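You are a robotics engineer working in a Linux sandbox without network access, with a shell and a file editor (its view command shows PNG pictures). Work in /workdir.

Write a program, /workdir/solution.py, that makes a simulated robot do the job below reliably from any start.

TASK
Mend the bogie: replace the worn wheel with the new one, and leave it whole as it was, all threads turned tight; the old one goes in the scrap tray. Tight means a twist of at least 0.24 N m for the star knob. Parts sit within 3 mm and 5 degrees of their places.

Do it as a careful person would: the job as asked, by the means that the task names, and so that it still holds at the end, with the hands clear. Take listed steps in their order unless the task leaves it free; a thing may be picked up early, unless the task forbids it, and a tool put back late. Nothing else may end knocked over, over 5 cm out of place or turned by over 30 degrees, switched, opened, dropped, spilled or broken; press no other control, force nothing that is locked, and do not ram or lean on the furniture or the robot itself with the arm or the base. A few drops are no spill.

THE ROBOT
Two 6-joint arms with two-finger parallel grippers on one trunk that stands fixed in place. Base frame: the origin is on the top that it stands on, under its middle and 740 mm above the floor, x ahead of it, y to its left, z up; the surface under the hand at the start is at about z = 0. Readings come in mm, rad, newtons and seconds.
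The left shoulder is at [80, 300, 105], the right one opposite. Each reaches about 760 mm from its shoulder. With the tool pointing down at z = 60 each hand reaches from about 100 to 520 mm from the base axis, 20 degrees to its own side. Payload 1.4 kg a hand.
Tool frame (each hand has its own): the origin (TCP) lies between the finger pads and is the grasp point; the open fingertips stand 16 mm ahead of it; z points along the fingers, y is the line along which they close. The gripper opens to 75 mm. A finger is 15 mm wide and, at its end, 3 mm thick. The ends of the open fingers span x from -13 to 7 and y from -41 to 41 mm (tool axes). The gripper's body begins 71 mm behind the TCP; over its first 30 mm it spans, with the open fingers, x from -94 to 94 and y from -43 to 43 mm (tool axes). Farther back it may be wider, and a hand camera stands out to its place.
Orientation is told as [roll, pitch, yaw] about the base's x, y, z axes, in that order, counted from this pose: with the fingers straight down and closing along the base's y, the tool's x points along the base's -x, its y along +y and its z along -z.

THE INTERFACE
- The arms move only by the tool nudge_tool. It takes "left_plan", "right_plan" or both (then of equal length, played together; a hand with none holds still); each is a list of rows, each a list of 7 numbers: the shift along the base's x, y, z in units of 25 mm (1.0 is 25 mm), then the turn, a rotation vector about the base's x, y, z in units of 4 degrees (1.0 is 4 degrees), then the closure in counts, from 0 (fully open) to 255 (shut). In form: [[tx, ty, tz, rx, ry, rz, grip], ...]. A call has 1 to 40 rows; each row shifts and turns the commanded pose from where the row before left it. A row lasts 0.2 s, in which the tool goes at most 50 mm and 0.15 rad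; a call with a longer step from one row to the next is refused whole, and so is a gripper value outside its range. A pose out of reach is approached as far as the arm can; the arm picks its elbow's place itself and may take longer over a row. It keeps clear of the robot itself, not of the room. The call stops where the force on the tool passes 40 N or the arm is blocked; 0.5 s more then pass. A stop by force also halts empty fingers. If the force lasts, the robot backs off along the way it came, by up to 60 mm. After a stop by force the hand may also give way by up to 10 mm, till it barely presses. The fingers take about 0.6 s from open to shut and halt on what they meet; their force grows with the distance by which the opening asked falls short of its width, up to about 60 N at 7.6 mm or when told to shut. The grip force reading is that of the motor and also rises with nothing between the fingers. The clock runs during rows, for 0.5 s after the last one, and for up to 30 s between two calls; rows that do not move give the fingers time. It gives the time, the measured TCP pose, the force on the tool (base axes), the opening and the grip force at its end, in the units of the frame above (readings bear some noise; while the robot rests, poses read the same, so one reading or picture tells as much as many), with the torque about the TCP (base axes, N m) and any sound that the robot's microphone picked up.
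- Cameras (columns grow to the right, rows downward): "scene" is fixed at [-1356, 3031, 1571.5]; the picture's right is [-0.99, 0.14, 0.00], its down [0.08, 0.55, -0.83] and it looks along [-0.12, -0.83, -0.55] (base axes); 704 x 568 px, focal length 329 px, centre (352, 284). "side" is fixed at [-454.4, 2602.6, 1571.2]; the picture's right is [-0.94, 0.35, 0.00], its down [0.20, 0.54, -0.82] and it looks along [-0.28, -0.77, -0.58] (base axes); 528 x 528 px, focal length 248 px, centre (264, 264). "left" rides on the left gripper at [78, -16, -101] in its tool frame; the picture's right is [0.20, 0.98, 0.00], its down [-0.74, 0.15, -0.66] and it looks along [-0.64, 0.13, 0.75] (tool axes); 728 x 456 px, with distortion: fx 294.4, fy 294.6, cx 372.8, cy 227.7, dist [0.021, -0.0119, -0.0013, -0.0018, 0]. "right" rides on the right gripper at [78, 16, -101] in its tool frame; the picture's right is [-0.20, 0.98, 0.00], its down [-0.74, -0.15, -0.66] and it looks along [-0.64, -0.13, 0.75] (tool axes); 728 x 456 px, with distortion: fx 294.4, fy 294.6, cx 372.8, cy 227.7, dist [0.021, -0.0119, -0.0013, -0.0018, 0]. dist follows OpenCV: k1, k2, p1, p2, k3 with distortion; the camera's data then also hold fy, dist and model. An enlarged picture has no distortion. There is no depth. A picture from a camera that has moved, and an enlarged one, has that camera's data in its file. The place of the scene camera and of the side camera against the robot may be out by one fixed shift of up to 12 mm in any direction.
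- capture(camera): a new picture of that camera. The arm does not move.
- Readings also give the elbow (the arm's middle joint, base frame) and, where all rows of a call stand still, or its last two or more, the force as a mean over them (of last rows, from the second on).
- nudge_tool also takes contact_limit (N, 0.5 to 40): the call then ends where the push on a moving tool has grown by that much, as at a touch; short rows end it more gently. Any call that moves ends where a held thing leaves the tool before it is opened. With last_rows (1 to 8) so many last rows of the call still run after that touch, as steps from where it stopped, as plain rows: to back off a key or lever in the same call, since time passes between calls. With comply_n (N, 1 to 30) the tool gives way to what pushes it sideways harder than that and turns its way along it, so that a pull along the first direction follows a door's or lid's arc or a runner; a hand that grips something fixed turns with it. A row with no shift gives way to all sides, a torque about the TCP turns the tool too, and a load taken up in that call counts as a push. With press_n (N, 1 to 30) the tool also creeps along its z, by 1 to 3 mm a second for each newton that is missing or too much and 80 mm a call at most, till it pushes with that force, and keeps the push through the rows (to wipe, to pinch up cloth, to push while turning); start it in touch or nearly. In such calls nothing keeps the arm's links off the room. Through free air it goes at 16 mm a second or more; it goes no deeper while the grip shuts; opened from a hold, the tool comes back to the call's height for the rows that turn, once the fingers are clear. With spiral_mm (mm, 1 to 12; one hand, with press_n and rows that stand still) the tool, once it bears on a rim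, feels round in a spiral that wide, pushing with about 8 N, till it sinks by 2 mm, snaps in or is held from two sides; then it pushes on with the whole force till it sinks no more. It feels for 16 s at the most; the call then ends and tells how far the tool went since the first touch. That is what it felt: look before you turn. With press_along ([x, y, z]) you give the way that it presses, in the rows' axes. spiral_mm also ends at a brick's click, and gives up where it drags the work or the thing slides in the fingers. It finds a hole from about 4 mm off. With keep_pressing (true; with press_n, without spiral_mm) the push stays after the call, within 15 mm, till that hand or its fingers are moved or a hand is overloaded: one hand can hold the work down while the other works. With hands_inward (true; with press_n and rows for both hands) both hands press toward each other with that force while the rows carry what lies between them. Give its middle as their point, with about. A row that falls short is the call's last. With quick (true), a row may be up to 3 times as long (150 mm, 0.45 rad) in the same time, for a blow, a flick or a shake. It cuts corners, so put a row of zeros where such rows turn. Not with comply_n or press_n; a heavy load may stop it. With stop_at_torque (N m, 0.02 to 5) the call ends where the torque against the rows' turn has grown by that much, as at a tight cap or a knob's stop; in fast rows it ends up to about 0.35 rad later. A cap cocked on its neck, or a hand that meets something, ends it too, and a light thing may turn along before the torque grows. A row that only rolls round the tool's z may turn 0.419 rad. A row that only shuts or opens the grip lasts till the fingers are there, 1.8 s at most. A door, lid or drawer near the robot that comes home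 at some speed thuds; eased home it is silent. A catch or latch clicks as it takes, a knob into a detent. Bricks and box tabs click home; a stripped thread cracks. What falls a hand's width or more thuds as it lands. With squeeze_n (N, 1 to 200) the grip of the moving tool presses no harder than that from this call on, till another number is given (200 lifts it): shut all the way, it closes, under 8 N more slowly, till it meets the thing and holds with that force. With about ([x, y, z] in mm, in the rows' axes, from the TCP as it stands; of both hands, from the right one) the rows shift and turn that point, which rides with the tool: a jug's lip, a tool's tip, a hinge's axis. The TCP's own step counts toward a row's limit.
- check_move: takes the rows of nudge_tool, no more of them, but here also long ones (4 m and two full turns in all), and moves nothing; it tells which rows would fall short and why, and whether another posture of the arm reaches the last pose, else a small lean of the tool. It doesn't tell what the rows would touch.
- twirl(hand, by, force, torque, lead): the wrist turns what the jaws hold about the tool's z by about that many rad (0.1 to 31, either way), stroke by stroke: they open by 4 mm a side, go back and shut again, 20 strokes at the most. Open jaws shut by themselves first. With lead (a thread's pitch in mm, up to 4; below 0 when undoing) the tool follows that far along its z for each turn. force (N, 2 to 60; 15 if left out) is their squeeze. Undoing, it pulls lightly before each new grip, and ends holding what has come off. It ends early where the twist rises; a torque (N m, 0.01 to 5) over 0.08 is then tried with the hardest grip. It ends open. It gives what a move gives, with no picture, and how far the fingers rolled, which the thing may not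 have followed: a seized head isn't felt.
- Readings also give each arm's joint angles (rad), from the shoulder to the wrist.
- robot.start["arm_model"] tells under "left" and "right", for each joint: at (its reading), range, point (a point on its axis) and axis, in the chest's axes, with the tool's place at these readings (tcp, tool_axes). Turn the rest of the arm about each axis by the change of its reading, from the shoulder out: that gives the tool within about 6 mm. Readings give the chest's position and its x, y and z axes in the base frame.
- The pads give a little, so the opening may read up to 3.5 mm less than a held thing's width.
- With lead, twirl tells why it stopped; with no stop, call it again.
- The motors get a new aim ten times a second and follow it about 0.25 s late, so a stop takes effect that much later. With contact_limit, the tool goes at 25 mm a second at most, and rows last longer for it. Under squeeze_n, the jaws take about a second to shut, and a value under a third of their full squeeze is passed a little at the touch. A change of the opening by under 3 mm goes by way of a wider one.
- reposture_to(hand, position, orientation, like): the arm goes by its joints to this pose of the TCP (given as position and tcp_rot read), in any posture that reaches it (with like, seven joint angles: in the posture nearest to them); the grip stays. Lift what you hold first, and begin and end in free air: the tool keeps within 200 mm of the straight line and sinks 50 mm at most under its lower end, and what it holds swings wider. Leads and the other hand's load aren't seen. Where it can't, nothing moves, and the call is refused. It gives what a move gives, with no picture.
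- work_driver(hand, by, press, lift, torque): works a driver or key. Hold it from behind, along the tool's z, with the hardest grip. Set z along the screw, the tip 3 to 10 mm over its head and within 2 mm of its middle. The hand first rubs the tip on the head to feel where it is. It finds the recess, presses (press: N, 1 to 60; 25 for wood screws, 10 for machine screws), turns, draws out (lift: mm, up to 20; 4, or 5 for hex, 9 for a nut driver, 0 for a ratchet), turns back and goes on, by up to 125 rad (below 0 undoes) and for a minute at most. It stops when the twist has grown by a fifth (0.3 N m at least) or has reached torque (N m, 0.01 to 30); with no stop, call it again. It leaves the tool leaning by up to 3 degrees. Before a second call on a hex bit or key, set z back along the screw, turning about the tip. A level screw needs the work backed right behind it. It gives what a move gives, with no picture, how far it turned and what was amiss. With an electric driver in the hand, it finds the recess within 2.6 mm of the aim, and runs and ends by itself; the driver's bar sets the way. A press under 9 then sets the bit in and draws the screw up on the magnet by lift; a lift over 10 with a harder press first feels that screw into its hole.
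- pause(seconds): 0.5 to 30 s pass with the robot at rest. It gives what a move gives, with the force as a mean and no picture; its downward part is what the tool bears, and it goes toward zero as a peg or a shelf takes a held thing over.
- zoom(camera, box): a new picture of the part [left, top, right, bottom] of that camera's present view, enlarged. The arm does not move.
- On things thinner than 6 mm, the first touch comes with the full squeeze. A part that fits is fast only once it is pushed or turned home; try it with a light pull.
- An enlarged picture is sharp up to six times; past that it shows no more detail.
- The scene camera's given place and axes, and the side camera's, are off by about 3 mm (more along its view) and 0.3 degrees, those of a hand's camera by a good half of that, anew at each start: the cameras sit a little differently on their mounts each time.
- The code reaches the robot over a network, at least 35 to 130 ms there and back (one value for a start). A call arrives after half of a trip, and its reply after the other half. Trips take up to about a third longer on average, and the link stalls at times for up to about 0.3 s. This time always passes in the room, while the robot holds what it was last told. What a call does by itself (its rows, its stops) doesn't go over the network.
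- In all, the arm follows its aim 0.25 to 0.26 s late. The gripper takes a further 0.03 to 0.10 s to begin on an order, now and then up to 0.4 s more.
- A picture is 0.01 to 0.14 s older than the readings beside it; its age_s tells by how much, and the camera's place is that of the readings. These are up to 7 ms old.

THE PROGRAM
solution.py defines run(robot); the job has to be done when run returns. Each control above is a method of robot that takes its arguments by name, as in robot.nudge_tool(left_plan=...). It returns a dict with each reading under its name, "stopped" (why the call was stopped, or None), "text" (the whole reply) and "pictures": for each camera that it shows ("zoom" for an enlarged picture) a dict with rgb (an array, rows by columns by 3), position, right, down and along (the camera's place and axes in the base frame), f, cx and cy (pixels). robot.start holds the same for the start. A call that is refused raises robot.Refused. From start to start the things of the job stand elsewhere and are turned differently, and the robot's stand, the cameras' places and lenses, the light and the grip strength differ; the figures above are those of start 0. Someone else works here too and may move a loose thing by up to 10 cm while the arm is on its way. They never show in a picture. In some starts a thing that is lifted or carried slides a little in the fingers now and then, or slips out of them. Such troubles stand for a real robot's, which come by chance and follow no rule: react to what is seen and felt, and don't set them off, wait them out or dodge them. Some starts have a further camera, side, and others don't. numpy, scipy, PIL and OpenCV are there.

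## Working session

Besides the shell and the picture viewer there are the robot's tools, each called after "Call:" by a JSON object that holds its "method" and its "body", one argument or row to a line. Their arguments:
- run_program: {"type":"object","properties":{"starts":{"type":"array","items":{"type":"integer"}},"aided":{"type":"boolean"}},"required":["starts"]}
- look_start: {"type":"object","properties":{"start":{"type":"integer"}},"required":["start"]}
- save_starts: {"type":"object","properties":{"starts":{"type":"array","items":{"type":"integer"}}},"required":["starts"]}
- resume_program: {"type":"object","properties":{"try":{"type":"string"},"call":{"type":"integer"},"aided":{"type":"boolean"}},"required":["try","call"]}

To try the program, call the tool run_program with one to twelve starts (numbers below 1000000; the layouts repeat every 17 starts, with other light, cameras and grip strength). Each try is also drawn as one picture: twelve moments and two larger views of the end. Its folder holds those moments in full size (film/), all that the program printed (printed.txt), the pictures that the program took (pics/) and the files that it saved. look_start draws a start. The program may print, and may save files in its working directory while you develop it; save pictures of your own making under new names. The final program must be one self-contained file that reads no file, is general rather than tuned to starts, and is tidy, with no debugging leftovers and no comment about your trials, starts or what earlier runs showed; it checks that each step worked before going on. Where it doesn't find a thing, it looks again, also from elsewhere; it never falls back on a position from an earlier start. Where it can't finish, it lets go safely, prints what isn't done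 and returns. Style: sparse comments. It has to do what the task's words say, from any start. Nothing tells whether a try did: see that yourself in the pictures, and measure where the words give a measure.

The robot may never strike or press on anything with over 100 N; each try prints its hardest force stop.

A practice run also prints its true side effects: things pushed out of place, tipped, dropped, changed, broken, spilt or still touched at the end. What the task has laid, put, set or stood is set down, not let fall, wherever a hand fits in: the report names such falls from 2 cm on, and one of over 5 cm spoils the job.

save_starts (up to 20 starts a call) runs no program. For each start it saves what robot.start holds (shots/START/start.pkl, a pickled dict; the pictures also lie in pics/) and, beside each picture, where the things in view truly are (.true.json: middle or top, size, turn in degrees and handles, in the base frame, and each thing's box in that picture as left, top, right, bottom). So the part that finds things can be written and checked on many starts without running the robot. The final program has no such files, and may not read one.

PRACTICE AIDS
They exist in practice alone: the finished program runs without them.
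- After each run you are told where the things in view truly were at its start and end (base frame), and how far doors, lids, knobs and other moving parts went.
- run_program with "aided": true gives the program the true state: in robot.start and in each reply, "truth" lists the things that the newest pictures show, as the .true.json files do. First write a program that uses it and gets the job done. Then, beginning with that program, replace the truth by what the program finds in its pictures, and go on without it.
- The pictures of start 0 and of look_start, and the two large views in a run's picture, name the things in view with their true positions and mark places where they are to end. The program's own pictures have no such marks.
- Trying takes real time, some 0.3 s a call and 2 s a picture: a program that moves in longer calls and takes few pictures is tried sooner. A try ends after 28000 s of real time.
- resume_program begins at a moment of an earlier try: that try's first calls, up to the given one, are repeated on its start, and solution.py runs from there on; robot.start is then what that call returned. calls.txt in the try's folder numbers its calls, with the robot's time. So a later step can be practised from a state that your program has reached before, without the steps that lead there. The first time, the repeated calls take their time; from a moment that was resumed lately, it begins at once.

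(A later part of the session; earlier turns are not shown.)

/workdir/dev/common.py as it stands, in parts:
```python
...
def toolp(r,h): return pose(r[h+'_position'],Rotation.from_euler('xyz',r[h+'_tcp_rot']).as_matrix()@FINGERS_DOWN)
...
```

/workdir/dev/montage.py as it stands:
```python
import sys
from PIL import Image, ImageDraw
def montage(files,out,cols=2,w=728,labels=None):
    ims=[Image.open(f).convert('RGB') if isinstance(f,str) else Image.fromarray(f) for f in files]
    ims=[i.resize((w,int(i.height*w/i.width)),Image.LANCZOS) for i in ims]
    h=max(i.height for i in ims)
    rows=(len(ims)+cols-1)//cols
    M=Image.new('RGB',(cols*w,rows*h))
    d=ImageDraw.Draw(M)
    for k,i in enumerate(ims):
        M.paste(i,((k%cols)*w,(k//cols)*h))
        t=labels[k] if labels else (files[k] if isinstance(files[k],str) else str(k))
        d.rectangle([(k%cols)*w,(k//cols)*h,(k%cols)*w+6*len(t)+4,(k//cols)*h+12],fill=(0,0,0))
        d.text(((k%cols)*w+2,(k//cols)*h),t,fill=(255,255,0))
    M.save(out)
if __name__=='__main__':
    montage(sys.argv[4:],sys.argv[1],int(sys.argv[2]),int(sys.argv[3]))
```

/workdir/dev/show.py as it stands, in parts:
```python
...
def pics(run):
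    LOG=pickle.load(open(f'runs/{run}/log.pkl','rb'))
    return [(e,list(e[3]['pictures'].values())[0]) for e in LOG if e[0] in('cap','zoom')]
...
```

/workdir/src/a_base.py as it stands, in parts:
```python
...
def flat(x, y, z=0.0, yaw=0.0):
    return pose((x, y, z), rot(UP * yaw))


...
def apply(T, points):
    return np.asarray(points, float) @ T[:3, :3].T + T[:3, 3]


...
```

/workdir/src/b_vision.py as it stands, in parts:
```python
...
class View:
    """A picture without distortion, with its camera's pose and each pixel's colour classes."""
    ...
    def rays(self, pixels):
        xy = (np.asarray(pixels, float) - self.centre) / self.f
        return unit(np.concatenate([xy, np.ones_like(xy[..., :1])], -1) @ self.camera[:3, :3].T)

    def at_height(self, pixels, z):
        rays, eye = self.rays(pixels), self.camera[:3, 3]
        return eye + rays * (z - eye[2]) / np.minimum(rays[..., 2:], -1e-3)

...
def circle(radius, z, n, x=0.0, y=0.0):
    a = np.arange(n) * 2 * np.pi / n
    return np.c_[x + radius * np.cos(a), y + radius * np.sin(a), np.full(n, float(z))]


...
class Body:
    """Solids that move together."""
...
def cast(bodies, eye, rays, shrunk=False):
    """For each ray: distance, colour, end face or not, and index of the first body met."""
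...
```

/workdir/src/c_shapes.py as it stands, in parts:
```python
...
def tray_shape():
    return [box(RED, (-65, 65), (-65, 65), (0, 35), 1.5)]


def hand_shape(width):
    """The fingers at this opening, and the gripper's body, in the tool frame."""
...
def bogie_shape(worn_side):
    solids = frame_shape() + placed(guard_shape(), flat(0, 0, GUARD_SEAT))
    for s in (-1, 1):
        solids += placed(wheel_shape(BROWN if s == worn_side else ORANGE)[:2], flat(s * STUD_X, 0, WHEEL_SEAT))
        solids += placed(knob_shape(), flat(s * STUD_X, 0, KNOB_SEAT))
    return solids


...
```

```bash
cd /workdir && cat src/a_base.py src/b_vision.py src/c_shapes.py
```

```text
"""Replace the worn wheel of the shuttle bogie."""
import cv2
import numpy as np
from scipy.spatial import ConvexHull
from scipy.spatial.transform import Rotation

UP = np.array([0.0, 0.0, 1.0])
FINGERS_DOWN = np.diag([-1.0, 1.0, -1.0])


class Failed(Exception):
    """A step that could not be done."""


def rot(vector):
    return Rotation.from_rotvec(vector).as_matrix()


def unrot(matrix):
    return Rotation.from_matrix(matrix).as_rotvec()


def pose(position=(0, 0, 0), axes=None):
    T = np.eye(4)
    T[:3, 3] = position
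    if axes is not None:
        T[:3, :3] = axes
    return T


def flat(x, y, z=0.0, yaw=0.0):
    return pose((x, y, z), rot(UP * yaw))


def inv(T):
    return pose(-T[:3, :3].T @ T[:3, 3], T[:3, :3].T)


def apply(T, points):
    return np.asarray(points, float) @ T[:3, :3].T + T[:3, 3]


def shifted(T, shift, turn=(0, 0, 0)):
    return pose(T[:3, 3] + shift, rot(turn) @ T[:3, :3])


def between(A, B):
    """The shift and turn that lead from pose A to pose B."""
    return np.r_[B[:3, 3] - A[:3, 3], unrot(B[:3, :3] @ A[:3, :3].T)]


def yaw_of(T):
    return np.arctan2(-T[0, 1], T[1, 1])


def tilt_of(T):
    return np.arccos(np.clip(T[2, 2], -1, 1))


def wrap(angle, period=2 * np.pi):
    return (angle + period / 2) % period - period / 2


def norm(v):
    return np.linalg.norm(v, axis=-1)


def unit(v):
    return v / (norm(v)[..., None] + 1e-12)


# ---------------------------------------------------------------- pictures

MAT, GREY, BLACK, YELLOW, ORANGE, BROWN, RED = range(7)
# Mean and spread of log(r/g), log(b/g) and log brightness, with the mat as the white balance.
COLOURS = np.array([
    [[-0.30, -0.22, 0.0], [0.10, 0.10, 0.6]],
    [[0.05, -0.04, 0.6], [0.07, 0.09, 0.35]],
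    [[0.04, -0.02, -0.7], [0.08, 0.10, 0.45]],
    [[0.24, -1.30, 0.7], [0.10, 0.40, 0.4]],
    [[0.70, -1.20, 0.6], [0.17, 0.40, 0.4]],
    [[0.42, -0.40, 0.1], [0.12, 0.15, 0.4]],
    [[1.40, -0.10, 0.5], [0.45, 0.20, 0.4]]], np.float32)


class View:
    """A picture without distortion, with its camera's pose and each pixel's colour classes."""

    def __init__(self, picture):
        self.f, self.centre = picture["f"], np.array([picture["cx"], picture["cy"]]) - 0.5
        axes = np.array([picture["right"], picture["down"], picture["along"]]).T
        self.camera = pose(picture["position"], Rotation.from_matrix(axes).as_matrix())
        rgb = np.ascontiguousarray(picture["rgb"], np.float32)
        if "dist" in picture:
            K = np.array([[self.f, 0, self.centre[0]], [0, self.f, self.centre[1]], [0, 0, 1]])
            lens = K.copy()
            lens[1, 1] = picture["fy"]
            maps = cv2.initUndistortRectifyMap(lens, np.array(picture["dist"], float), None, K,
                                               rgb.shape[1::-1], cv2.CV_32FC1)
            rgb = cv2.remap(rgb, *maps, cv2.INTER_LINEAR, borderMode=cv2.BORDER_REPLICATE)
        self.size = np.array(rgb.shape[1::-1])
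        self.rgb = cv2.GaussianBlur(rgb, (0, 0), 0.7)
        log = np.log(cv2.GaussianBlur(rgb, (0, 0), 1.0) + 10)
        tone = np.dstack([log[..., 0] - log[..., 1], log[..., 2] - log[..., 1], log.max(2)])
        green = (tone[..., 0] + tone[..., 1] < -0.22) & (tone[..., 0] < -0.04)
        if green.sum() > 1000:
            tone += COLOURS[MAT, 0] - np.median(tone[green], axis=0)
        else:
            tone[..., 2] -= 4.7
        self.tone = tone
        odds = np.dstack([(1 + (((tone - mean) / spread) ** 2).sum(2) / 8) ** -5.5 / spread.prod()
                          for mean, spread in COLOURS])
        self.classes = odds / (odds.sum(2, keepdims=True) + 1e-20)

    def project(self, points):
        c = apply(inv(self.camera), points)
        return c[..., :2] / np.maximum(c[..., 2:], 1e-3) * self.f + self.centre

    def rays(self, pixels):
        xy = (np.asarray(pixels, float) - self.centre) / self.f
        return unit(np.concatenate([xy, np.ones_like(xy[..., :1])], -1) @ self.camera[:3, :3].T)

    def at_height(self, pixels, z):
        rays, eye = self.rays(pixels), self.camera[:3, 3]
        return eye + rays * (z - eye[2]) / np.minimum(rays[..., 2:], -1e-3)

    def shows(self, pixels, margin=0):
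        return np.all((pixels >= margin) & (pixels <= self.size - 1 - margin), axis=-1)

    def chance(self, pixels, colour):
        uv = np.clip(np.rint(pixels), 0, self.size - 1).astype(int)
        return self.classes[uv[..., 1], uv[..., 0], colour]

    def sample(self, pixels):
        return cv2.remap(self.rgb, pixels.astype(np.float32), None, cv2.INTER_LINEAR,
                         borderMode=cv2.BORDER_REPLICATE)


# ---------------------------------------------------------------- shapes

class Solid:
    """A convex piece. Each row of edges is a point, its tangent and the radius of the rounding."""

    def __init__(self, colour, corners, edges, slack=0.3):
        self.colour, self.edges, self.slack = colour, np.vstack(edges), slack
        self.corners = np.array(corners, float)
        self.planes = np.unique(ConvexHull(self.corners).equations.round(4), axis=0)

    def hit(self, eye, rays, shrink=0.0):
        """How far each ray goes before it enters, and whether it does so through an end face."""
        speed = rays @ self.planes[:, :3].T + 1e-12
        reach = -(self.planes[:, :3] @ eye + self.planes[:, 3] + shrink) / speed
        entries = np.where(speed < 0, reach, -np.inf)
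        enter, leave = entries.max(1), np.where(speed > 0, reach, np.inf).min(1)
        end_face = np.abs(self.planes[entries.argmax(1), 2]) > 0.95
        return np.where((enter < leave) & (enter > 0), enter, np.inf), end_face


def line(a, b, radius=0.0, step=2.0):
    a, b = np.array(a, float), np.array(b, float)
    n = max(1, int(norm(b - a) / step))
    points = a + (np.arange(n)[:, None] + 0.5) / n * (b - a)
    return np.vstack([np.c_[points, np.tile(np.r_[unit(b - a), r], (n, 1))] for r in {radius, -radius}])


def loop(points):
    tangents = unit(np.roll(points, -1, 0) - np.roll(points, 1, 0))
    return np.c_[points, tangents, np.zeros(len(points))]


def circle(radius, z, n, x=0.0, y=0.0):
    a = np.arange(n) * 2 * np.pi / n
    return np.c_[x + radius * np.cos(a), y + radius * np.sin(a), np.full(n, float(z))]


def box(colour, xs, ys, zs, radius=0.0):
    low, high = np.array([xs, ys, zs], float).T
    picks = np.array(list(np.ndindex(2, 2, 2)), bool)
    inner = np.where(picks, high - radius, low + radius)
    edges = [line(inner[i], inner[i | bit], radius) for i in range(8) for bit in (1, 2, 4) if not i & bit]
    return Solid(colour, np.where(picks, high, low), edges, 0.3 + 0.45 * radius)


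def disc(colour, radius, z0, z1, x=0.0, y=0.0):
    n = int(16 + 2.5 * radius)
    edges = [loop(circle(radius, z1, n, x, y))]
    if abs(z1 - z0) > 0.7:
        edges += [loop(circle(radius, z0, n, x, y)), line((x, y, z0), (x, y, z1), radius, 1.5)]
    return Solid(colour, np.vstack([circle(radius, z, 24, x, y) for z in (z0, z1)]), edges)


class Body:
    """Solids that move together."""

    def __init__(self, solids, place):
        self.solids, self.pose = solids, place

    @property
    def xy(self):
        return self.pose[:2, 3]

    def corners(self):
        return apply(self.pose, np.vstack([s.corners for s in self.solids]))


# ---------------------------------------------------------------- matching shapes to pictures

def cast(bodies, eye, rays, shrunk=False):
    """For each ray: distance, colour, end face or not, and index of the first body met."""
    n = len(rays)
    depth, colour, face, owner = np.full(n, np.inf), np.full(n, MAT), np.zeros(n, bool), np.full(n, -1)
    for index, body in enumerate(bodies):
        origin, local = apply(inv(body.pose), eye), rays @ body.pose[:3, :3]
        for solid in body.solids:
            d, end_face = solid.hit(origin, local, solid.slack if shrunk else 0.0)
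            near = d < depth
            depth[near], colour[near], face[near], owner[near] = d[near], solid.colour, end_face[near], index
    return depth, colour, face, owner


def outline(view, body, others):
    """The body's visible edge points, their normals across the line of sight, and the colours either side."""
    eye, bodies = view.camera[:3, 3], [body] + list(others)
    edges = np.vstack([s.edges for s in body.solids])
    slack = np.concatenate([np.full(len(s.edges), s.slack) for s in body.solids])
    own = np.concatenate([np.full(len(s.edges), s.colour) for s in body.solids])
    points = apply(body.pose, edges[:, :3])
    across = unit(np.cross(edges[:, 3:6] @ body.pose[:3, :3].T, points - eye))
    points = points + across * edges[:, 6:]
    keep = view.shows(view.project(points), 4)
    keep[keep] = cast(bodies, eye, unit(points[keep] - eye), True)[0] > norm(points[keep] - eye) - 0.3
    points, across, own = points[keep], across[keep], own[keep]
    step = across * (slack[keep, None] + 0.4)
    a, b = (cast(bodies, eye, unit(points + s * step - eye)) for s in (-1, 1))
    distance = norm(points - eye)
    keep = (a[1] != b[1]) | ((a[2] != b[2]) & (edges[keep, 6] == 0) & (a[3] == b[3]))
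    keep &= ((a[3] == 0) & (a[1] == own)) | ((b[3] == 0) & (b[1] == own))
    for side in (a, b):
        keep &= ((side[3] == 0) & (side[1] == own)) | (side[0] > distance - 3)
    return points[keep], across[keep], a[1][keep], b[1][keep]


def match(view, points, across, before, after, reach):
    """Seeks each edge within reach pixels along its normal: pixels found, normals and weights."""
    pixels = view.project(points)
    along = unit(view.project(points + 0.1 * np.cross(across, unit(points - view.camera[:3, 3]))) - pixels)
    normals = along[:, ::-1] * (1, -1)
    normals *= np.sign(((view.project(points + 0.1 * across) - pixels) * normals).sum(1))[:, None]
    step, side = max(0.5, reach / 20), 6
    half = int(round(reach / step))
    offsets = np.arange(-half - side, half + side + 1) * step
    track = pixels[:, None] + offsets[:, None] * normals[:, None]
    rgb = sum(view.sample(track + s * along[:, None]) for s in (-1.5, 0, 1.5)) / 3
    slope = np.gradient(rgb, axis=1) / min(step, 1.0)
    strength = norm(slope)
    pa, pb = view.chance(track, before[:, None]), view.chance(track, after[:, None])
    pa, pb = (np.where((c == MAT)[:, None], 0.6 * p + 0.4 * (1 - q), p)
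              for c, p, q in ((before, pa, pb), (after, pb, pa)))
    inner = np.arange(side, side + 2 * half + 1)
    agree = (np.mean([pa[:, inner - k] for k in range(2, side + 1)], 0)
             * np.mean([pb[:, inner + k] for k in range(2, side + 1)], 0))
    score = np.sqrt(strength[:, inner]) * agree * np.exp(-0.5 * (offsets[inner] / reach) ** 2)
    rows = np.arange(len(points))
    best = score.argmax(1)
    weights = np.clip(agree[rows, best] * 3, 0, 1) * (agree[rows, best] > 0.08)
    weights *= (before != after) | (reach < 4)
    best = best + side
    best += np.array([strength[rows, best + k] for k in range(-2, 3)]).argmax(0) - 2
    left, mid, right = (strength[rows, best + k] for k in (-1, 0, 1))
    fine = np.clip(0.5 * (right - left) / np.maximum(2 * mid - left - right, 1e-3), -1, 1)
    weights *= np.clip((mid - 3) / 10, 0, 1)
    return pixels + (offsets[best] + fine * step)[:, None] * normals, normals, weights


def track(view, body, others, spread, reaches=(16, 8, 4, 2.5)):
    """Moves the body onto its edges in the picture and gives the share of them that fit.

    spread is how far it may be off along and about its own axes, in mm and rad."""
    prior, share = body.pose, 0.0
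    stiffness = np.diag(np.array(spread, float) ** -2)
    for reach in reaches:
        points, across, before, after = outline(view, body, others)
        if len(points) < 12:
            return 0.0
        found, normals, weights = match(view, points, across, before, after, reach)
        local = apply(inv(body.pose), points)
        for scale in np.geomspace(reach, max(0.5, reach / 6), 6):
            pixels = view.project(apply(body.pose, local))
            miss = ((found - pixels) * normals).sum(1)
            slope = np.array([((view.project(apply(body.pose, local + 0.01 * e)) - pixels) * normals).sum(1)
                              for e in np.eye(3)]).T / 0.01
            J = np.c_[slope, np.cross(local, slope)]
            w = weights / (1 + (miss / scale) ** 2) ** 2 / (2 * scale) ** 2
            off = between(np.eye(4), inv(prior) @ body.pose)
            move = np.linalg.solve(J.T @ (J * w[:, None]) + stiffness, J.T @ (w * miss) - stiffness @ off)
            body.pose = body.pose @ pose(move[:3], rot(move[3:]))
        plain = before != after
        share = np.mean(((np.abs(miss) < max(1.2, reach / 3)) & (weights > 0.1))[plain]) if plain.any() else 0.0
        body.debug = (local, found, normals, weights, miss, before, after)
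    return share


# ---------------------------------------------------------------- the things of the job
# Each has its origin under its middle. The bogie's x runs through the studs, its y toward the back wall.

STUD_X, STUD_TOP = 48.0, 76.5
WHEEL_SEAT, GUARD_SEAT, KNOB_SEAT = 25.0, 52.0, 62.0


def frame_shape():
    solids = [box(GREY, (-95.7, 95.7), (-22, 50), (0, 18), 1.5), box(GREY, (-96, 96), (44, 50), (10, 45.8), 1.5),
              box(YELLOW, (-60, 60), (-22.2, -21), (2.5, 15))]
    for s in (-1, 1):
        solids += [box(BLACK, sorted((s * 83.5, s * 125.2)), (4.6, 25.9), (18, 26.4), 1.5),
                   box(BLACK, sorted((s * 115, s * 125.2)), (4.6, 25.9), (0, 20), 1.5),
                   disc(GREY, 8.8, 26.8, 27.4, s * 104.4, 15.2),
                   disc(GREY, 6, 18, GUARD_SEAT, s * STUD_X), disc(GREY, 3.8, 50, STUD_TOP, s * STUD_X)]
    return solids


def wheel_shape(colour):
    return [disc(colour, 26, 2.3, 23.7), disc(GREY, 16.8, 0, 26), disc(BLACK, 13.5, 25.4, 26.05),
            disc(GREY, 9, 25.5, 26.1)]


def guard_shape():
    return [box(YELLOW, (-70, 70), (-13, 13), (0, 10)), box(YELLOW, (-15.9, 15.9), (-6.9, 6.9), (6, 26), 1.5)]


def knob_shape():
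    radius = 15.58 - 1.25 * np.cos(np.arange(72) * np.pi / 6)
    low, high = circle(radius, 5.6, 72), circle(radius, 17, 72)
    return [Solid(BLACK, np.vstack([low, high]), [loop(low), loop(high)], 1.0)]


def tray_shape():
    return [box(RED, (-65, 65), (-65, 65), (0, 35), 1.5)]


def hand_shape(width):
    """The fingers at this opening, and the gripper's body, in the tool frame."""
    sections = [(15.7, 5.8, -6.1, 2.8), (-12.0, 6.35, -27.7, 7.4), (-50.0, 6.8, -60.0, 22.8), (-75.0, 8.0, -90.0, 36.0)]
    solids = [Solid(BLACK, box(BLACK, (-94, 12), (-70, 70), (-150, -58)).corners, [np.zeros((0, 7))])]
    for s in (-1, 1):
        rings = [np.array([(front, 0, z), (front, s * thick, z), (back, s * 2.8, z), (back, 0, z)])
                 + (0, s * width / 2, 0) for z, front, back, thick in sections]
        for a, b, sides in zip(rings, rings[1:], ((0, 1, 3), (0, 1), ())):
            edges = [np.zeros((0, 7))] + [line(a[i], b[i], 0, 1.0) for i in sides]
            if a is rings[0]:
                edges += [line(a[i], a[i - 1], 0, 0.5) for i in (0, 1)]
            solids.append(Solid(BLACK, np.vstack([a, b]), edges))
    return solids


def likeness(view, body, others):
    """The share of the body that is in sight, how much of that has its colours, and how much mat surrounds it."""
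    corners = view.project(body.corners())
    low, high = corners.min(0), corners.max(0)
    if np.any(high - low > 5 * view.size):
        return 0.0, 0.0, 0.0
    ticks = np.linspace(-0.1, 1.1, 36)
    pixels = low + (high - low) * np.dstack(np.meshgrid(ticks, ticks)).reshape(-1, 2)
    eye, rays = view.camera[:3, 3], view.rays(pixels)
    whole = cast([body], eye, rays)[3] == 0
    _, colour, _, owner = cast([body] + list(others), eye, rays)
    chance = view.chance(pixels, colour)
    own, around = view.shows(pixels) & (owner == 0), view.shows(pixels) & (owner < 0)
    if not own.any():
        return 0.0, 0.0, 0.0
    return own.sum() / whole.sum(), chance[own].mean(), chance[around].mean() if around.any() else 1.0


def patches(view, colour, hidden_by=()):
    """The pixels of each patch of a colour that no known body accounts for, largest first."""
    mask = (view.classes[..., colour] > 0.5).astype(np.uint8)
    for body in hidden_by:
        for solid in body.solids:
            corners = apply(body.pose, solid.corners)
            if apply(inv(view.camera), corners)[:, 2].min() > 1:
                hull = cv2.convexHull(np.clip(view.project(corners), -2e4, 2e4).astype(np.int32))
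                cv2.fillConvexPoly(mask, hull, 0)
                cv2.polylines(mask, [hull], True, 0, 5)
    mask = cv2.morphologyEx(mask, cv2.MORPH_OPEN, np.ones((3, 3), np.uint8))
    count, labels, stats, _ = cv2.connectedComponentsWithStats(mask)
    order = sorted(range(1, count), key=lambda i: -stats[i, cv2.CC_STAT_AREA])
    return [np.argwhere(labels == i)[:, ::-1] for i in order[:14] if stats[i, cv2.CC_STAT_AREA] > 40]


def footprints(view, colour, height, lengths, hidden_by):
    """Middle and direction of each patch that, taken to lie at this height, has a length in the given range."""
    for pixels in patches(view, colour, hidden_by):
        points = view.at_height(pixels, height)[:, :2].astype(np.float32)
        middle, sides, angle = cv2.minAreaRect(points)
        if lengths[0] < max(sides) < lengths[1] and norm(middle - view.camera[:2, 3]) < 850:
            yield middle, np.radians(angle) + (np.pi / 2 if sides[1] > sides[0] else 0)


def best_fit(view, guesses, others, spread, reaches):
    """The guess that fits the picture best once it is tracked, and its score."""
    best, best_score = None, 0.0
    for body in guesses:
        if likeness(view, body, others)[2] < 0.25:
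            continue
        share = track(view, body, others, spread, reaches)
        seen, colours, mat = likeness(view, body, others)
        score = share * colours * min(1.0, seen / 0.8) * min(1.0, mat / 0.5)
        if score > best_score:
            best, best_score = body, score
    return best, best_score


def placed(solids, T):
    """The same solids, moved."""
    return [Solid(s.colour, apply(T, s.corners),
                  [np.c_[apply(T, s.edges[:, :3]), s.edges[:, 3:6] @ T[:3, :3].T, s.edges[:, 6]]], s.slack)
            for s in solids]


def bogie_shape(worn_side):
    solids = frame_shape() + placed(guard_shape(), flat(0, 0, GUARD_SEAT))
    for s in (-1, 1):
        solids += placed(wheel_shape(BROWN if s == worn_side else ORANGE)[:2], flat(s * STUD_X, 0, WHEEL_SEAT))
        solids += placed(knob_shape(), flat(s * STUD_X, 0, KNOB_SEAT))
    return solids


def find_bogie(view, hand):
    """The whole bogie in a picture: its body, its score and the side of the worn wheel."""
    shape, spread = bogie_shape(0), (40, 40, 30, 0.07, 0.07, 0.3)
    guesses = [Body(shape, flat(*middle, 0, yaw + flip))
               for middle, yaw in footprints(view, YELLOW, 62, (60, 230), [hand]) for flip in (0, np.pi)]
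    body, _ = best_fit(view, guesses, [hand], spread, (30, 20, 12, 6))
    if body is None:
        return None, 0.0, 0
    side = max((-1, 1), key=lambda s: likeness(view, Body(bogie_shape(s), body.pose), [hand])[1])
    return *best_fit(view, [Body(bogie_shape(side), body.pose)], [hand], spread, (12, 6, 4, 2.5)), side
```

```bash
cd /workdir && cat dev/common.py dev/kin.py dev/xlib.py dev/show.py dev/t8.py
```

```text
import sys,pickle,glob,time,json,os; sys.path.insert(0,'/workdir/dev')
for _f in sorted(glob.glob('/workdir/src/*.py')): exec(compile(open(_f).read(),_f,'exec'))
from show import pics
from montage import montage
np.set_printoptions(precision=2,suppress=True,linewidth=170)
def draw(v,bodies,s=1.0):
    im=cv2.resize(v.rgb.clip(0,255).astype('u1'),None,fx=s,fy=s,interpolation=cv2.INTER_CUBIC)
    for b in bodies:
        if not hasattr(b,'debug'): continue
        local,found,normals,w,miss=b.debug[:5]
        for p,m,ww in zip(v.project(apply(b.pose,local)),miss,w):
            q=tuple(int(x) for x in np.clip(((p+.5)*s-.5)*16,-1e6,1e6))
            cv2.circle(im,q,14,(0,0,255) if ww<.1 else (0,255,255) if abs(m)<1.2 else (255,0,255),-1,cv2.LINE_AA,4)
    return im[::-1,::-1].copy()
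def toolp(r,h): return pose(r[h+'_position'],Rotation.from_euler('xyz',r[h+'_tcp_rot']).as_matrix()@FINGERS_DOWN)
DEG=np.array([1,1,1,57.3,57.3,57.3])
import numpy as np
from scipy.spatial.transform import Rotation as Rot
R_DOWN = np.diag([-1.0, 1.0, -1.0])
def rotv(v): return Rot.from_rotvec(v).as_matrix()
def logr(R): return Rot.from_matrix(R).as_rotvec()
def rpy(r): return Rot.from_euler('xyz', r).as_matrix() @ R_DOWN
class Kin:
    def __init__(s, start, hand):
        m = start['arm_model'][hand]
        k = [0,1,3,4,5,6]
        s.at = np.array(m['at'])[k]; s.rng = np.array(m['range'])[k]
        c = np.array(start['chest position'])
        s.pt = np.array(m['point'])[k] + c
        s.ax = np.array(m['axis'])[k]; s.ax /= np.linalg.norm(s.ax,axis=1)[:,None]
        s.tcp = np.array(m['tcp']) + c
        s.R0 = Rot.from_matrix(np.array(m['tool_axes']).T).as_matrix()
    def fk(s, q, jac=False):
        R = np.eye(3); t = np.zeros(3); A=[]; P=[]
        for i in range(6):
            A.append(R@s.ax[i]); P.append(R@s.pt[i]+t)
            Ri = rotv(s.ax[i]*(q[i]-s.at[i]))
            t = t + R@(s.pt[i]-Ri@s.pt[i]); R = R@Ri
        p = R@s.tcp+t
        if not jac: return p, R@s.R0
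        A=np.array(A);P=np.array(P)
        return p, R@s.R0, np.vstack([np.cross(A,p-P).T, A.T]), P
    def ik(s, p, R, q=None):
        q = s.at.copy() if q is None else np.array(q)
        W=np.array([1,1,1,200,200,200.])
        for _ in range(60):
            pp,RR,J,_P = s.fk(q,True)
            e = np.r_[p-pp, logr(R@RR.T)]*W
            if np.linalg.norm(e)<0.05: break
            J=J*W[:,None]
            dq=np.linalg.solve(J.T@J+25*np.eye(6),J.T@e)
            dq*=min(1,0.3/np.abs(dq).max())
            q=np.clip(q+dq,s.rng[:,0],s.rng[:,1])
        return q, np.linalg.norm(e)
import time, os, pickle
np.set_printoptions(precision=3,suppress=True,linewidth=170)
def brief(r,h='left'):
    return f"t={r['clock']} p={r[h+'_position']} r={r[h+'_tcp_rot']} F={r[h+'_ft_force']} T={r[h+'_ft_torque']} w={r[h+'_width']} g={r[h+'_gripper_force']} stop={r['stopped']}"
LOG=[]
class X:
    def __init__(s,robot,h='left'):
        s.robot=robot; s.h=h; s.r=robot.start; s.K=Kin(robot.start,h)
        s.cp=np.array(s.r[h+'_position']); s.cR=rpy(s.r[h+'_tcp_rot']); s.g=0
    def go(s,p,e,g=None,**kw):
        if g is not None: s.g=g
        p=np.array(p,float); R=rpy(e) if np.ndim(e)==1 else e
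        d=p-s.cp; w=logr(R@s.cR.T)
        n=int(max(1,np.ceil(np.linalg.norm(d)/25),np.ceil(np.linalg.norm(w)/0.12)))
        row=list(d/n/25)+list(np.degrees(w/n)/4)+[s.g]
        s.r=s.robot.nudge_tool(**{s.h+'_plan':[[float(x) for x in row]]*n+[[0,0,0,0,0,0,s.g]]*kw.pop('rest',1)},**kw)
        s.cp,s.cR=p,R
        LOG.append(('go',s.h,p,R,s.r))
    def q(s): return np.array(s.r[s.h+'_joint angles'])[[0,1,3,4,5,6]]
    def cap(s):
        c=s.robot.capture(camera=s.h); LOG.append(('cap',s.h,s.r,c)); return c
    def zoom(s,box):
        c=s.robot.zoom(camera=s.h,box=box); LOG.append(('zoom',s.h,s.r,c,box)); return c
def save(): pickle.dump(LOG,open('log.pkl','wb'))
import sys,pickle; sys.path.insert(0,'dev')
from montage import montage
import numpy as np
def pics(run):
    LOG=pickle.load(open(f'runs/{run}/log.pkl','rb'))
    return [(e,list(e[3]['pictures'].values())[0]) for e in LOG if e[0] in('cap','zoom')]
if __name__=='__main__':
    P=pics(sys.argv[1]); idx=[int(i) for i in sys.argv[4:]]
    print(len(P))
    montage([P[i][1]['rgb'][::-1,::-1].copy() for i in idx],'pics/a.png',int(sys.argv[2]),int(sys.argv[3]),[str(i) for i in idx])
from common import *
C={k:[] for k in range(7)}; KEEP=[]
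for s in range(int(sys.argv[1]),int(sys.argv[2])):
    P=pics(f'00{8+s//8}_start{s}'); o=[]
    for i,(e,p) in enumerate(P):
        v=View(p); hand=Body(hand_shape(75),toolp(e[2],'left'))
        b,sc,side=find_bogie(v,hand)
        tr=[t for q in P for t in q[0][3]['truth'] if t['name']=='wheel guard'][0]
        B=flat(*tr['centre'][:2],0,np.radians(tr['yaw']))
        if b is None: o.append('-'); continue
        d=between(hand.pose,B@inv(b.pose)@hand.pose)
        o.append(f'{sc:.2f}/{side}/{norm(d[:3]):.0f}/{norm(d[3:])*57.3:.1f}')
        if sc>.5 and norm(d[:3])<20: KEEP.append((s,i,B@inv(b.pose)@v.camera,B))
    print(s,'  '.join(o),flush=True)
pickle.dump(KEEP,open(f'dev/keep{sys.argv[1]}.pkl','wb'))
```

```bash
cd /workdir && python3 dev/show.py 005_start0 3 600 0 1 2 3 4 5 6 7 8 && cat dev/x3.py dev/x5.py dev/montage.py && ls runs/005_start0 && cat runs/005_start0/calls.txt | head -20
```

```text
28
def run(robot):
    L=X(robot); R=X(robot,'right')
    L.go([300,290,140],[0,0,0])
    L.go([259,120,140],[0,0,0])
    L.go([240,0,40],[0,0,0])
    R.go([280,-260,140],[0,0,0.8])
    for p,e in [([240,-140,80],[0,-.45,1.57])]:
        print(R.K.ik(np.array(p),rpy(e)))
        R.go(p,e)
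    R.cap(); R.zoom([240,120,480,270])
    L.go([240,0,40],[0,0,0],255,rest=5)
    R.cap(); R.zoom([240,120,480,270])
    L.go([240,0,40],[0,0,-1.57],150,rest=5)
    R.cap(); R.zoom([240,120,480,270])
    L.go([240,0,40],[0,0,-2.9],150,rest=5)
    R.cap(); R.zoom([240,120,480,270])
    L.go([240,0,100],[0,0,-1.57],0,rest=5)
    R.go([280,-260,140],[0,0,0.8])
    R.go([280,-300,100],[0,0,0])
    L.go([200,-60,60],[0,0,-.5],0,rest=5)
    for A in (L,R):
        for g in (0,80,150,205,255):
            A.go(A.cp,A.cR,g,rest=4); A.cap(); A.zoom([250,130,490,280]); print(brief(A.r,A.h))
    save()
def run(robot):
    L=X(robot)
    def at(az,r,z,pitch,cap=True):
        L.go([60+r*np.cos(az),300+r*np.sin(az),z],[0,pitch,az])
        if 'reach' in L.r['text'] or L.r['stopped']: print(az,[l for l in L.r['text'].split('\n') if 'reach' in l],L.r['stopped'])
        if cap: L.cap()
    at(0,180,155,0,False)
    for az in (0.6,-.2,-1.0,-1.6): at(az,190,230,-.4)
    for az in (-1.6,-1.0,-.2,.6): at(az,160,155,0)
    S={}
    for e in LOG:
        if e[0]=='cap':
            for t in e[3]['truth']:
                if 'centre' in t and (t['name'] in('wheel guard','worn wheel') or t['centre'][2]==13): S[t['name']]=(t['centre'][:2],t['yaw'])
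    print(S)
    save()
import sys
from PIL import Image, ImageDraw
def montage(files,out,cols=2,w=728,labels=None):
    ims=[Image.open(f).convert('RGB') if isinstance(f,str) else Image.fromarray(f) for f in files]
    ims=[i.resize((w,int(i.height*w/i.width)),Image.LANCZOS) for i in ims]
    h=max(i.height for i in ims)
    rows=(len(ims)+cols-1)//cols
    M=Image.new('RGB',(cols*w,rows*h))
    d=ImageDraw.Draw(M)
    for k,i in enumerate(ims):
        M.paste(i,((k%cols)*w,(k//cols)*h))
        t=labels[k] if labels else (files[k] if isinstance(files[k],str) else str(k))
        d.rectangle([(k%cols)*w,(k//cols)*h,(k%cols)*w+6*len(t)+4,(k//cols)*h+12],fill=(0,0,0))
        d.text(((k%cols)*w+2,(k//cols)*h),t,fill=(255,255,0))
    M.save(out)
if __name__=='__main__':
    montage(sys.argv[4:],sys.argv[1],int(sys.argv[2]),int(sys.argv[3]))
calls.txt
film
film.png
log.pkl
pics
printed.txt
solution.py
1 1.8 s nudge_tool
2 4.1 s nudge_tool
3 6.3 s nudge_tool
4 8.6 s nudge_tool
5 11.1 s nudge_tool
6 11.3 s capture
7 11.4 s zoom
8 13.7 s nudge_tool
9 13.9 s capture
10 14.0 s zoom
11 15.7 s nudge_tool
12 15.9 s capture
13 16.1 s zoom
14 16.9 s nudge_tool
15 17.1 s capture
16 17.2 s zoom
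17 21.3 s nudge_tool
18 23.8 s nudge_tool
19 26.0 s nudge_tool
20 27.3 s nudge_tool
```

View /workdir/pics/a.png

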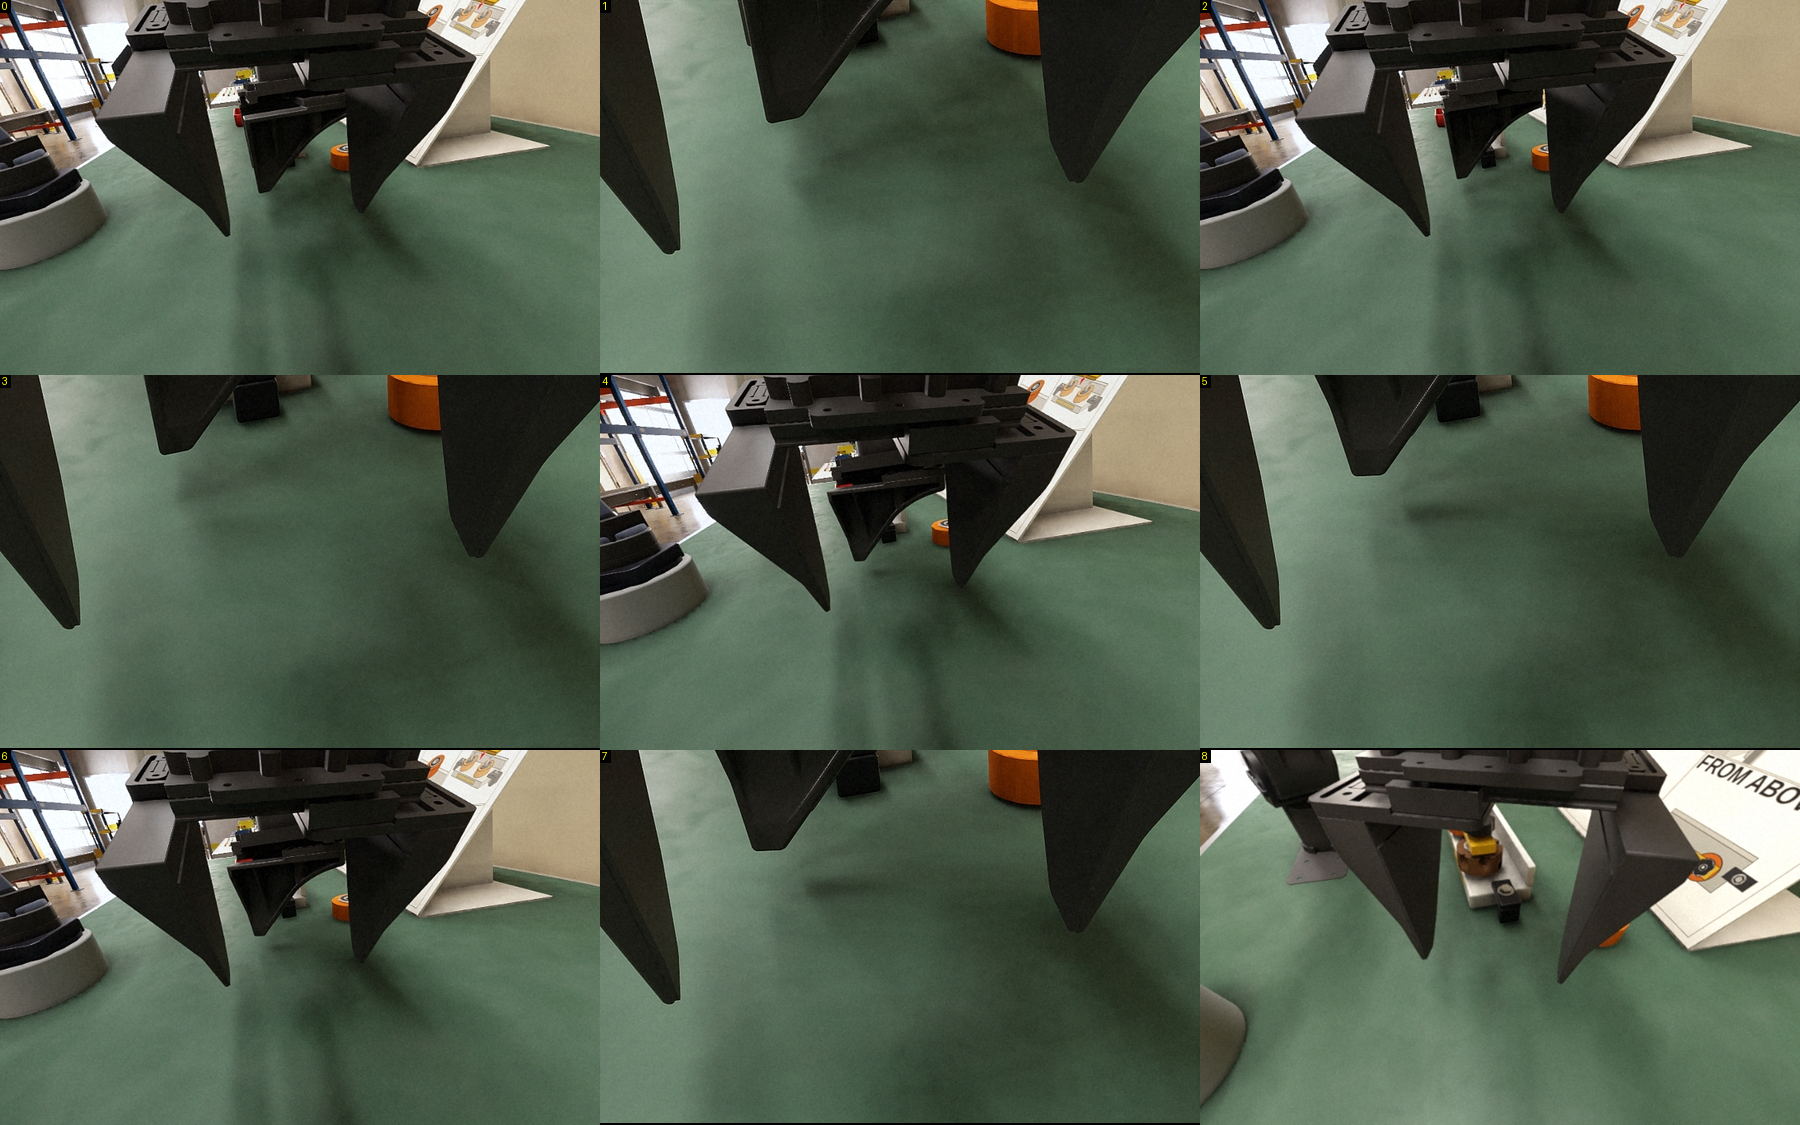

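```bash
cd /workdir && cat dev/x2.py && python3 dev/show.py 003_start0 3 600 0 1 2 3 4 5 6 7 8 9 10 11
```

```text
def run(robot):
    L=X(robot)
    L.go([300,290,150],[0,0,0])
    L.go([259,200,140],[0,0,0])
    q0,_=L.K.ik(L.cp,L.cR)
    st=np.array([.006,.006,.006,.012,.012,.015])
    k=0
    for d in [1]*7+[-1]*14+[1]*14+[-1]*7:
        k+=d
        L.go(*L.K.fk(q0+k*st))
    def views():
        L.cap(); L.zoom([190,0,554,228]); L.zoom([190,100,554,328])
    L.go([200,330,140],[0,0,0])
    for g in (0,80,150,205,255):
        L.go(L.cp,L.cR,g,rest=4); L.cap(); L.zoom([250,130,490,280])
    L.go(L.cp,L.cR,0)
    for p,e in [([290,200,125],[0,0,0]),([290,150,110],[0,0,0]),([290,250,110],[0,0,0]),([270,200,115],[0,-.6,0]),([230,200,110],[0,-.9,0]),
                ([290,230,130],[0,0,.8]),([259,250,130],[0,0,1.5]),([259,190,125],[.6,0,1.5]),([259,200,140],[0,0,0]),([290,170,130],[0,0,-.8]),
                ([259,150,130],[0,0,-1.57]),([259,210,125],[-.6,0,-1.57]),([230,160,130],[0,0,-2.3])]:
        L.go(p,e); views()
    save()
49
```

View /workdir/pics/a.png

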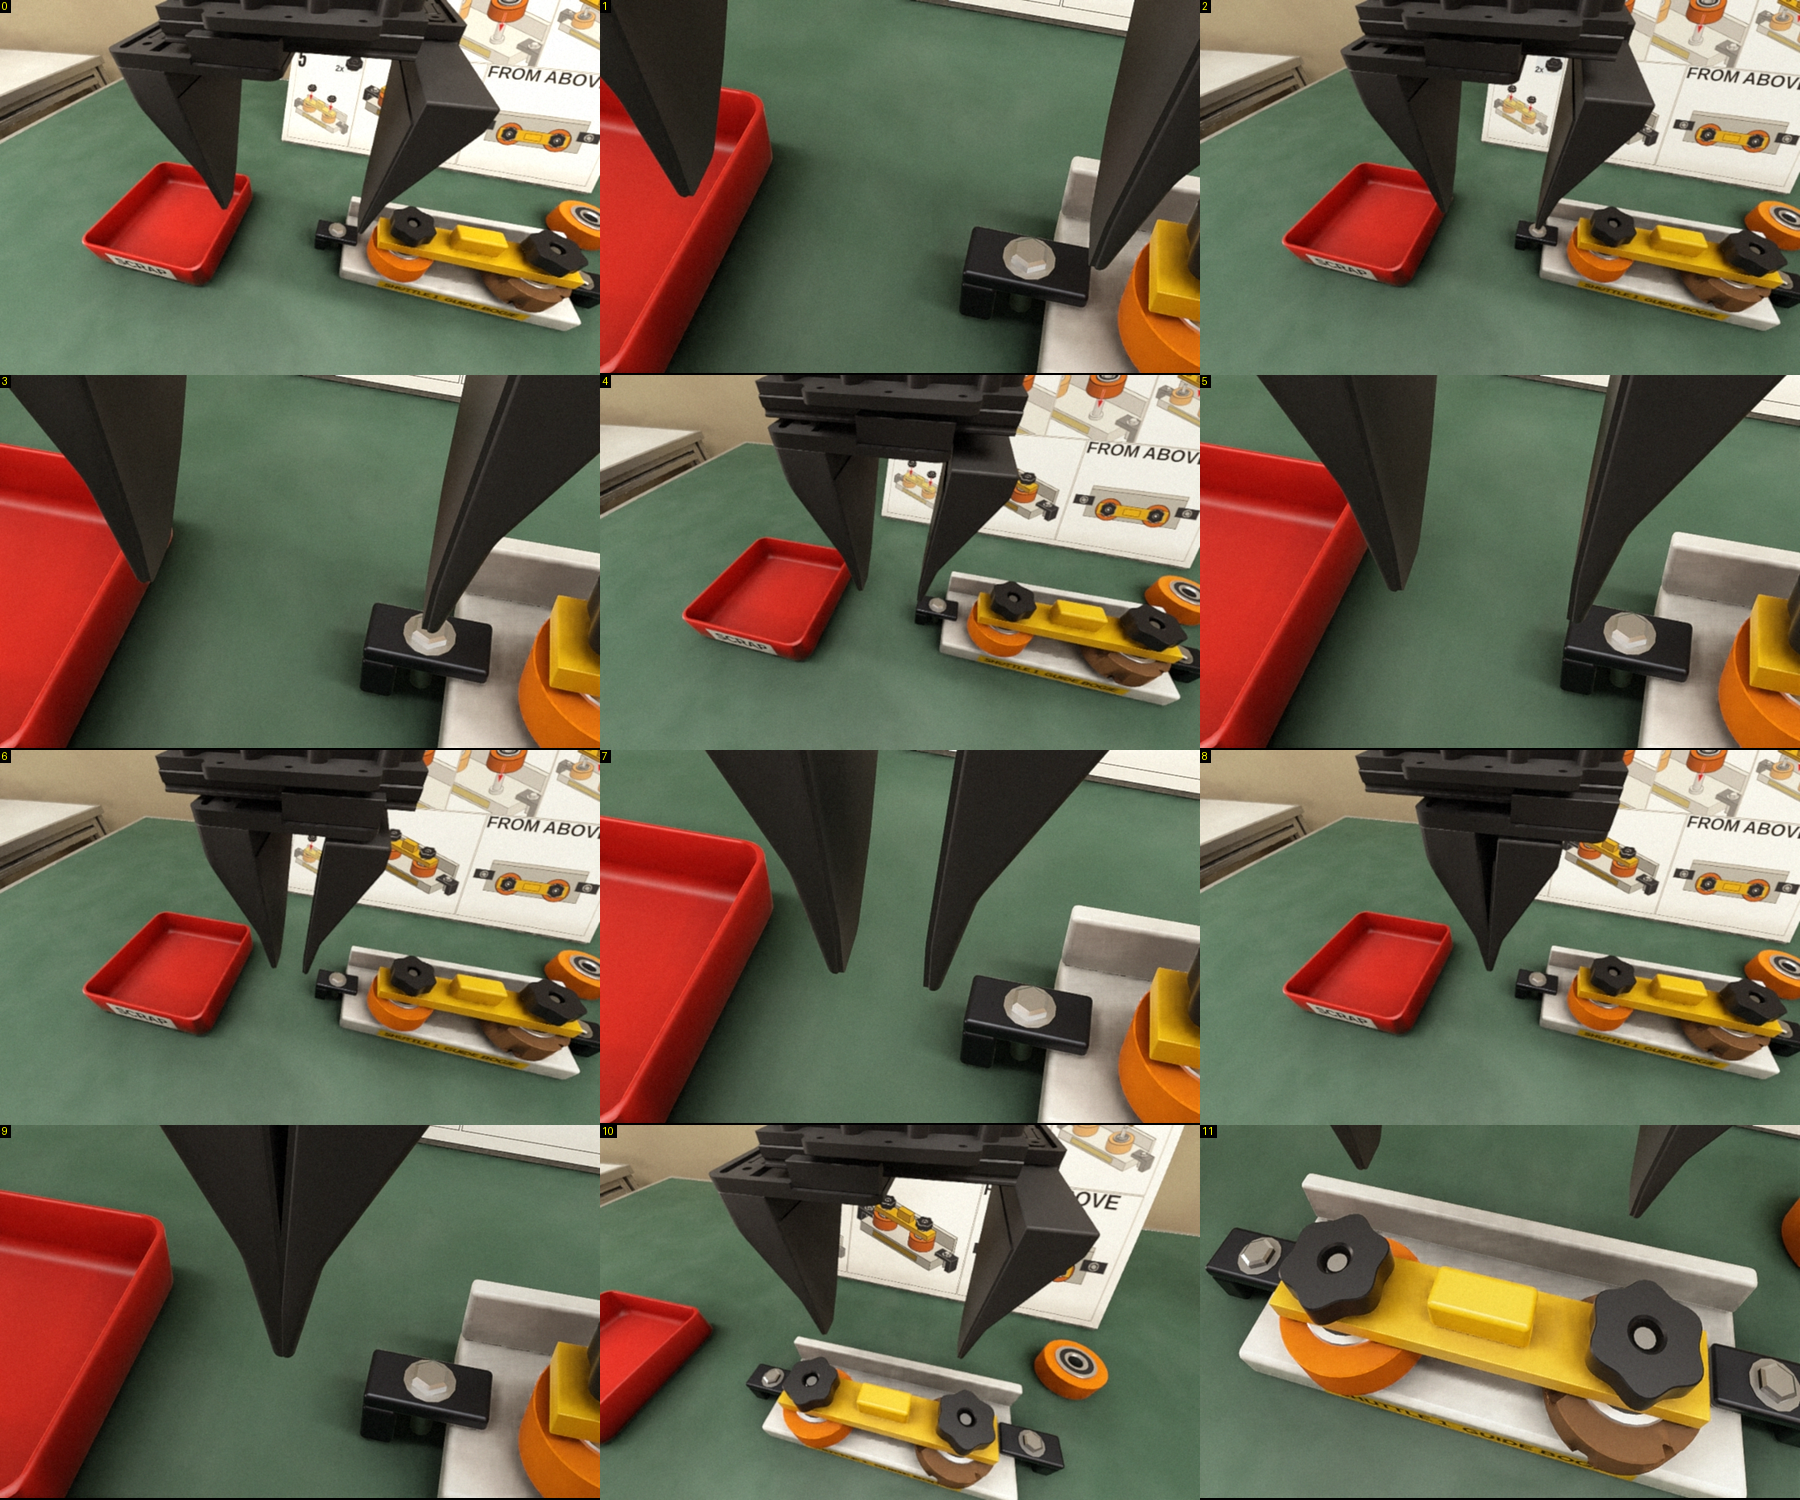

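```bash
cd /workdir && cat > dev/t9.py <<'EOF'
from common import *
KEEP=pickle.load(open('dev/keep0.pkl','rb'))+pickle.load(open('dev/keep8.pkl','rb'))
C={k:[] for k in range(7)}; M={k:[] for k in range(7)}
last=None
for s,i,cam,B in KEEP:
    if s!=last: P=pics(f'00{8+s//8}_start{s}'); last=s
    e,p=P[i]; v=View(p); hand=Body(hand_shape(75),cam@inv(v.camera)@toolp(e[2],'left')); v.camera=cam
    bodies=[Body(bogie_shape(1),B),Body(tray_shape(),B@flat(-280,0)),hand]
    px=np.dstack(np.meshgrid(np.arange(0,728,2),np.arange(0,456,2)))
    d,c,f,o=cast(bodies,cam[:3,3],v.rays(px.reshape(-1,2)))
    c=c.reshape(px.shape[:2]); o=o.reshape(c.shape)
    g=apply(inv(B),v.at_height(px,0))
    c[(o<0)&~((np.abs(g[...,0])<200)&(g[...,1]<60)&(g[...,1]>-80))]=-1
    c[o==2]=-1
    t=v.tone[::2,::2]
    for k in range(7):
        m=cv2.erode((c==k).astype('u1'),np.ones((3,3) if k not in(0,6) else (9,9),'u1'))>0
        if m.sum()>10:
            x=t[m]; C[k].append(x[np.random.choice(len(x),200)]); M[k].append(np.median(x,0))
for k in range(7):
    x=np.vstack(C[k]); m=np.array(M[k])
    print(k,np.median(x,0),'q',np.percentile(x,5,0),np.percentile(x,95,0),'views',m.min(0),m.max(0))
pickle.dump(C,open('dev/C.pkl','wb'))
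im=np.full((900,1500,3),255,'u1')
col=[(0,160,0),(150,150,150),(0,0,0),(220,200,0),(255,120,0),(120,70,30),(255,0,0)]
for k in range(7):
    for x in np.vstack(C[k])[::4]:
        cv2.circle(im,(int(200+x[0]*250),int(200-x[1]*250)),1,col[k],-1)
        cv2.circle(im,(int(950+x[0]*250),int(400-x[2]*200)),1,col[k],-1)
cv2.imwrite('pics/a.png',im[...,::-1])
EOF
OMP_NUM_THREADS=1 python3 dev/t9.py
```

```text
0 [-0.3  -0.22 -0.03] q [-0.33 -0.24 -0.21] [-0.26 -0.19  0.09] views [-0.31 -0.23 -0.2 ] [-0.26 -0.18  0.08]
1 [-0.03 -0.08  0.35] q [-0.08 -0.17 -0.32] [ 0.04 -0.04  0.77] views [-0.07 -0.1   0.17] [-0.   -0.06  0.5 ]
2 [-0.02 -0.08 -0.79] q [-0.18 -0.33 -1.59] [ 0.12 -0.   -0.48] views [-0.04 -0.11 -0.96] [ 0.   -0.05 -0.61]
3 [ 0.21 -1.71  0.51] q [ 0.1  -2.13 -0.1 ] [ 0.31 -1.18  0.81] views [ 0.14 -1.82  0.22] [ 0.24 -1.56  0.69]
4 [ 0.61 -1.55  0.54] q [ 0.5  -1.85  0.17] [ 0.72 -1.26  0.79] views [ 0.52 -1.74  0.25] [ 0.68 -1.4   0.75]
5 [ 0.27 -0.44 -0.13] q [ 0.22 -0.53 -0.74] [ 0.33 -0.37  0.21] views [ 0.23 -0.48 -0.46] [ 0.31 -0.39  0.14]
6 [ 1.3  -0.2   0.51] q [ 0.94 -0.31 -0.07] [ 1.86 -0.1   0.7 ] views [ 1.09 -0.28  0.12] [ 1.45 -0.14  0.65]
```

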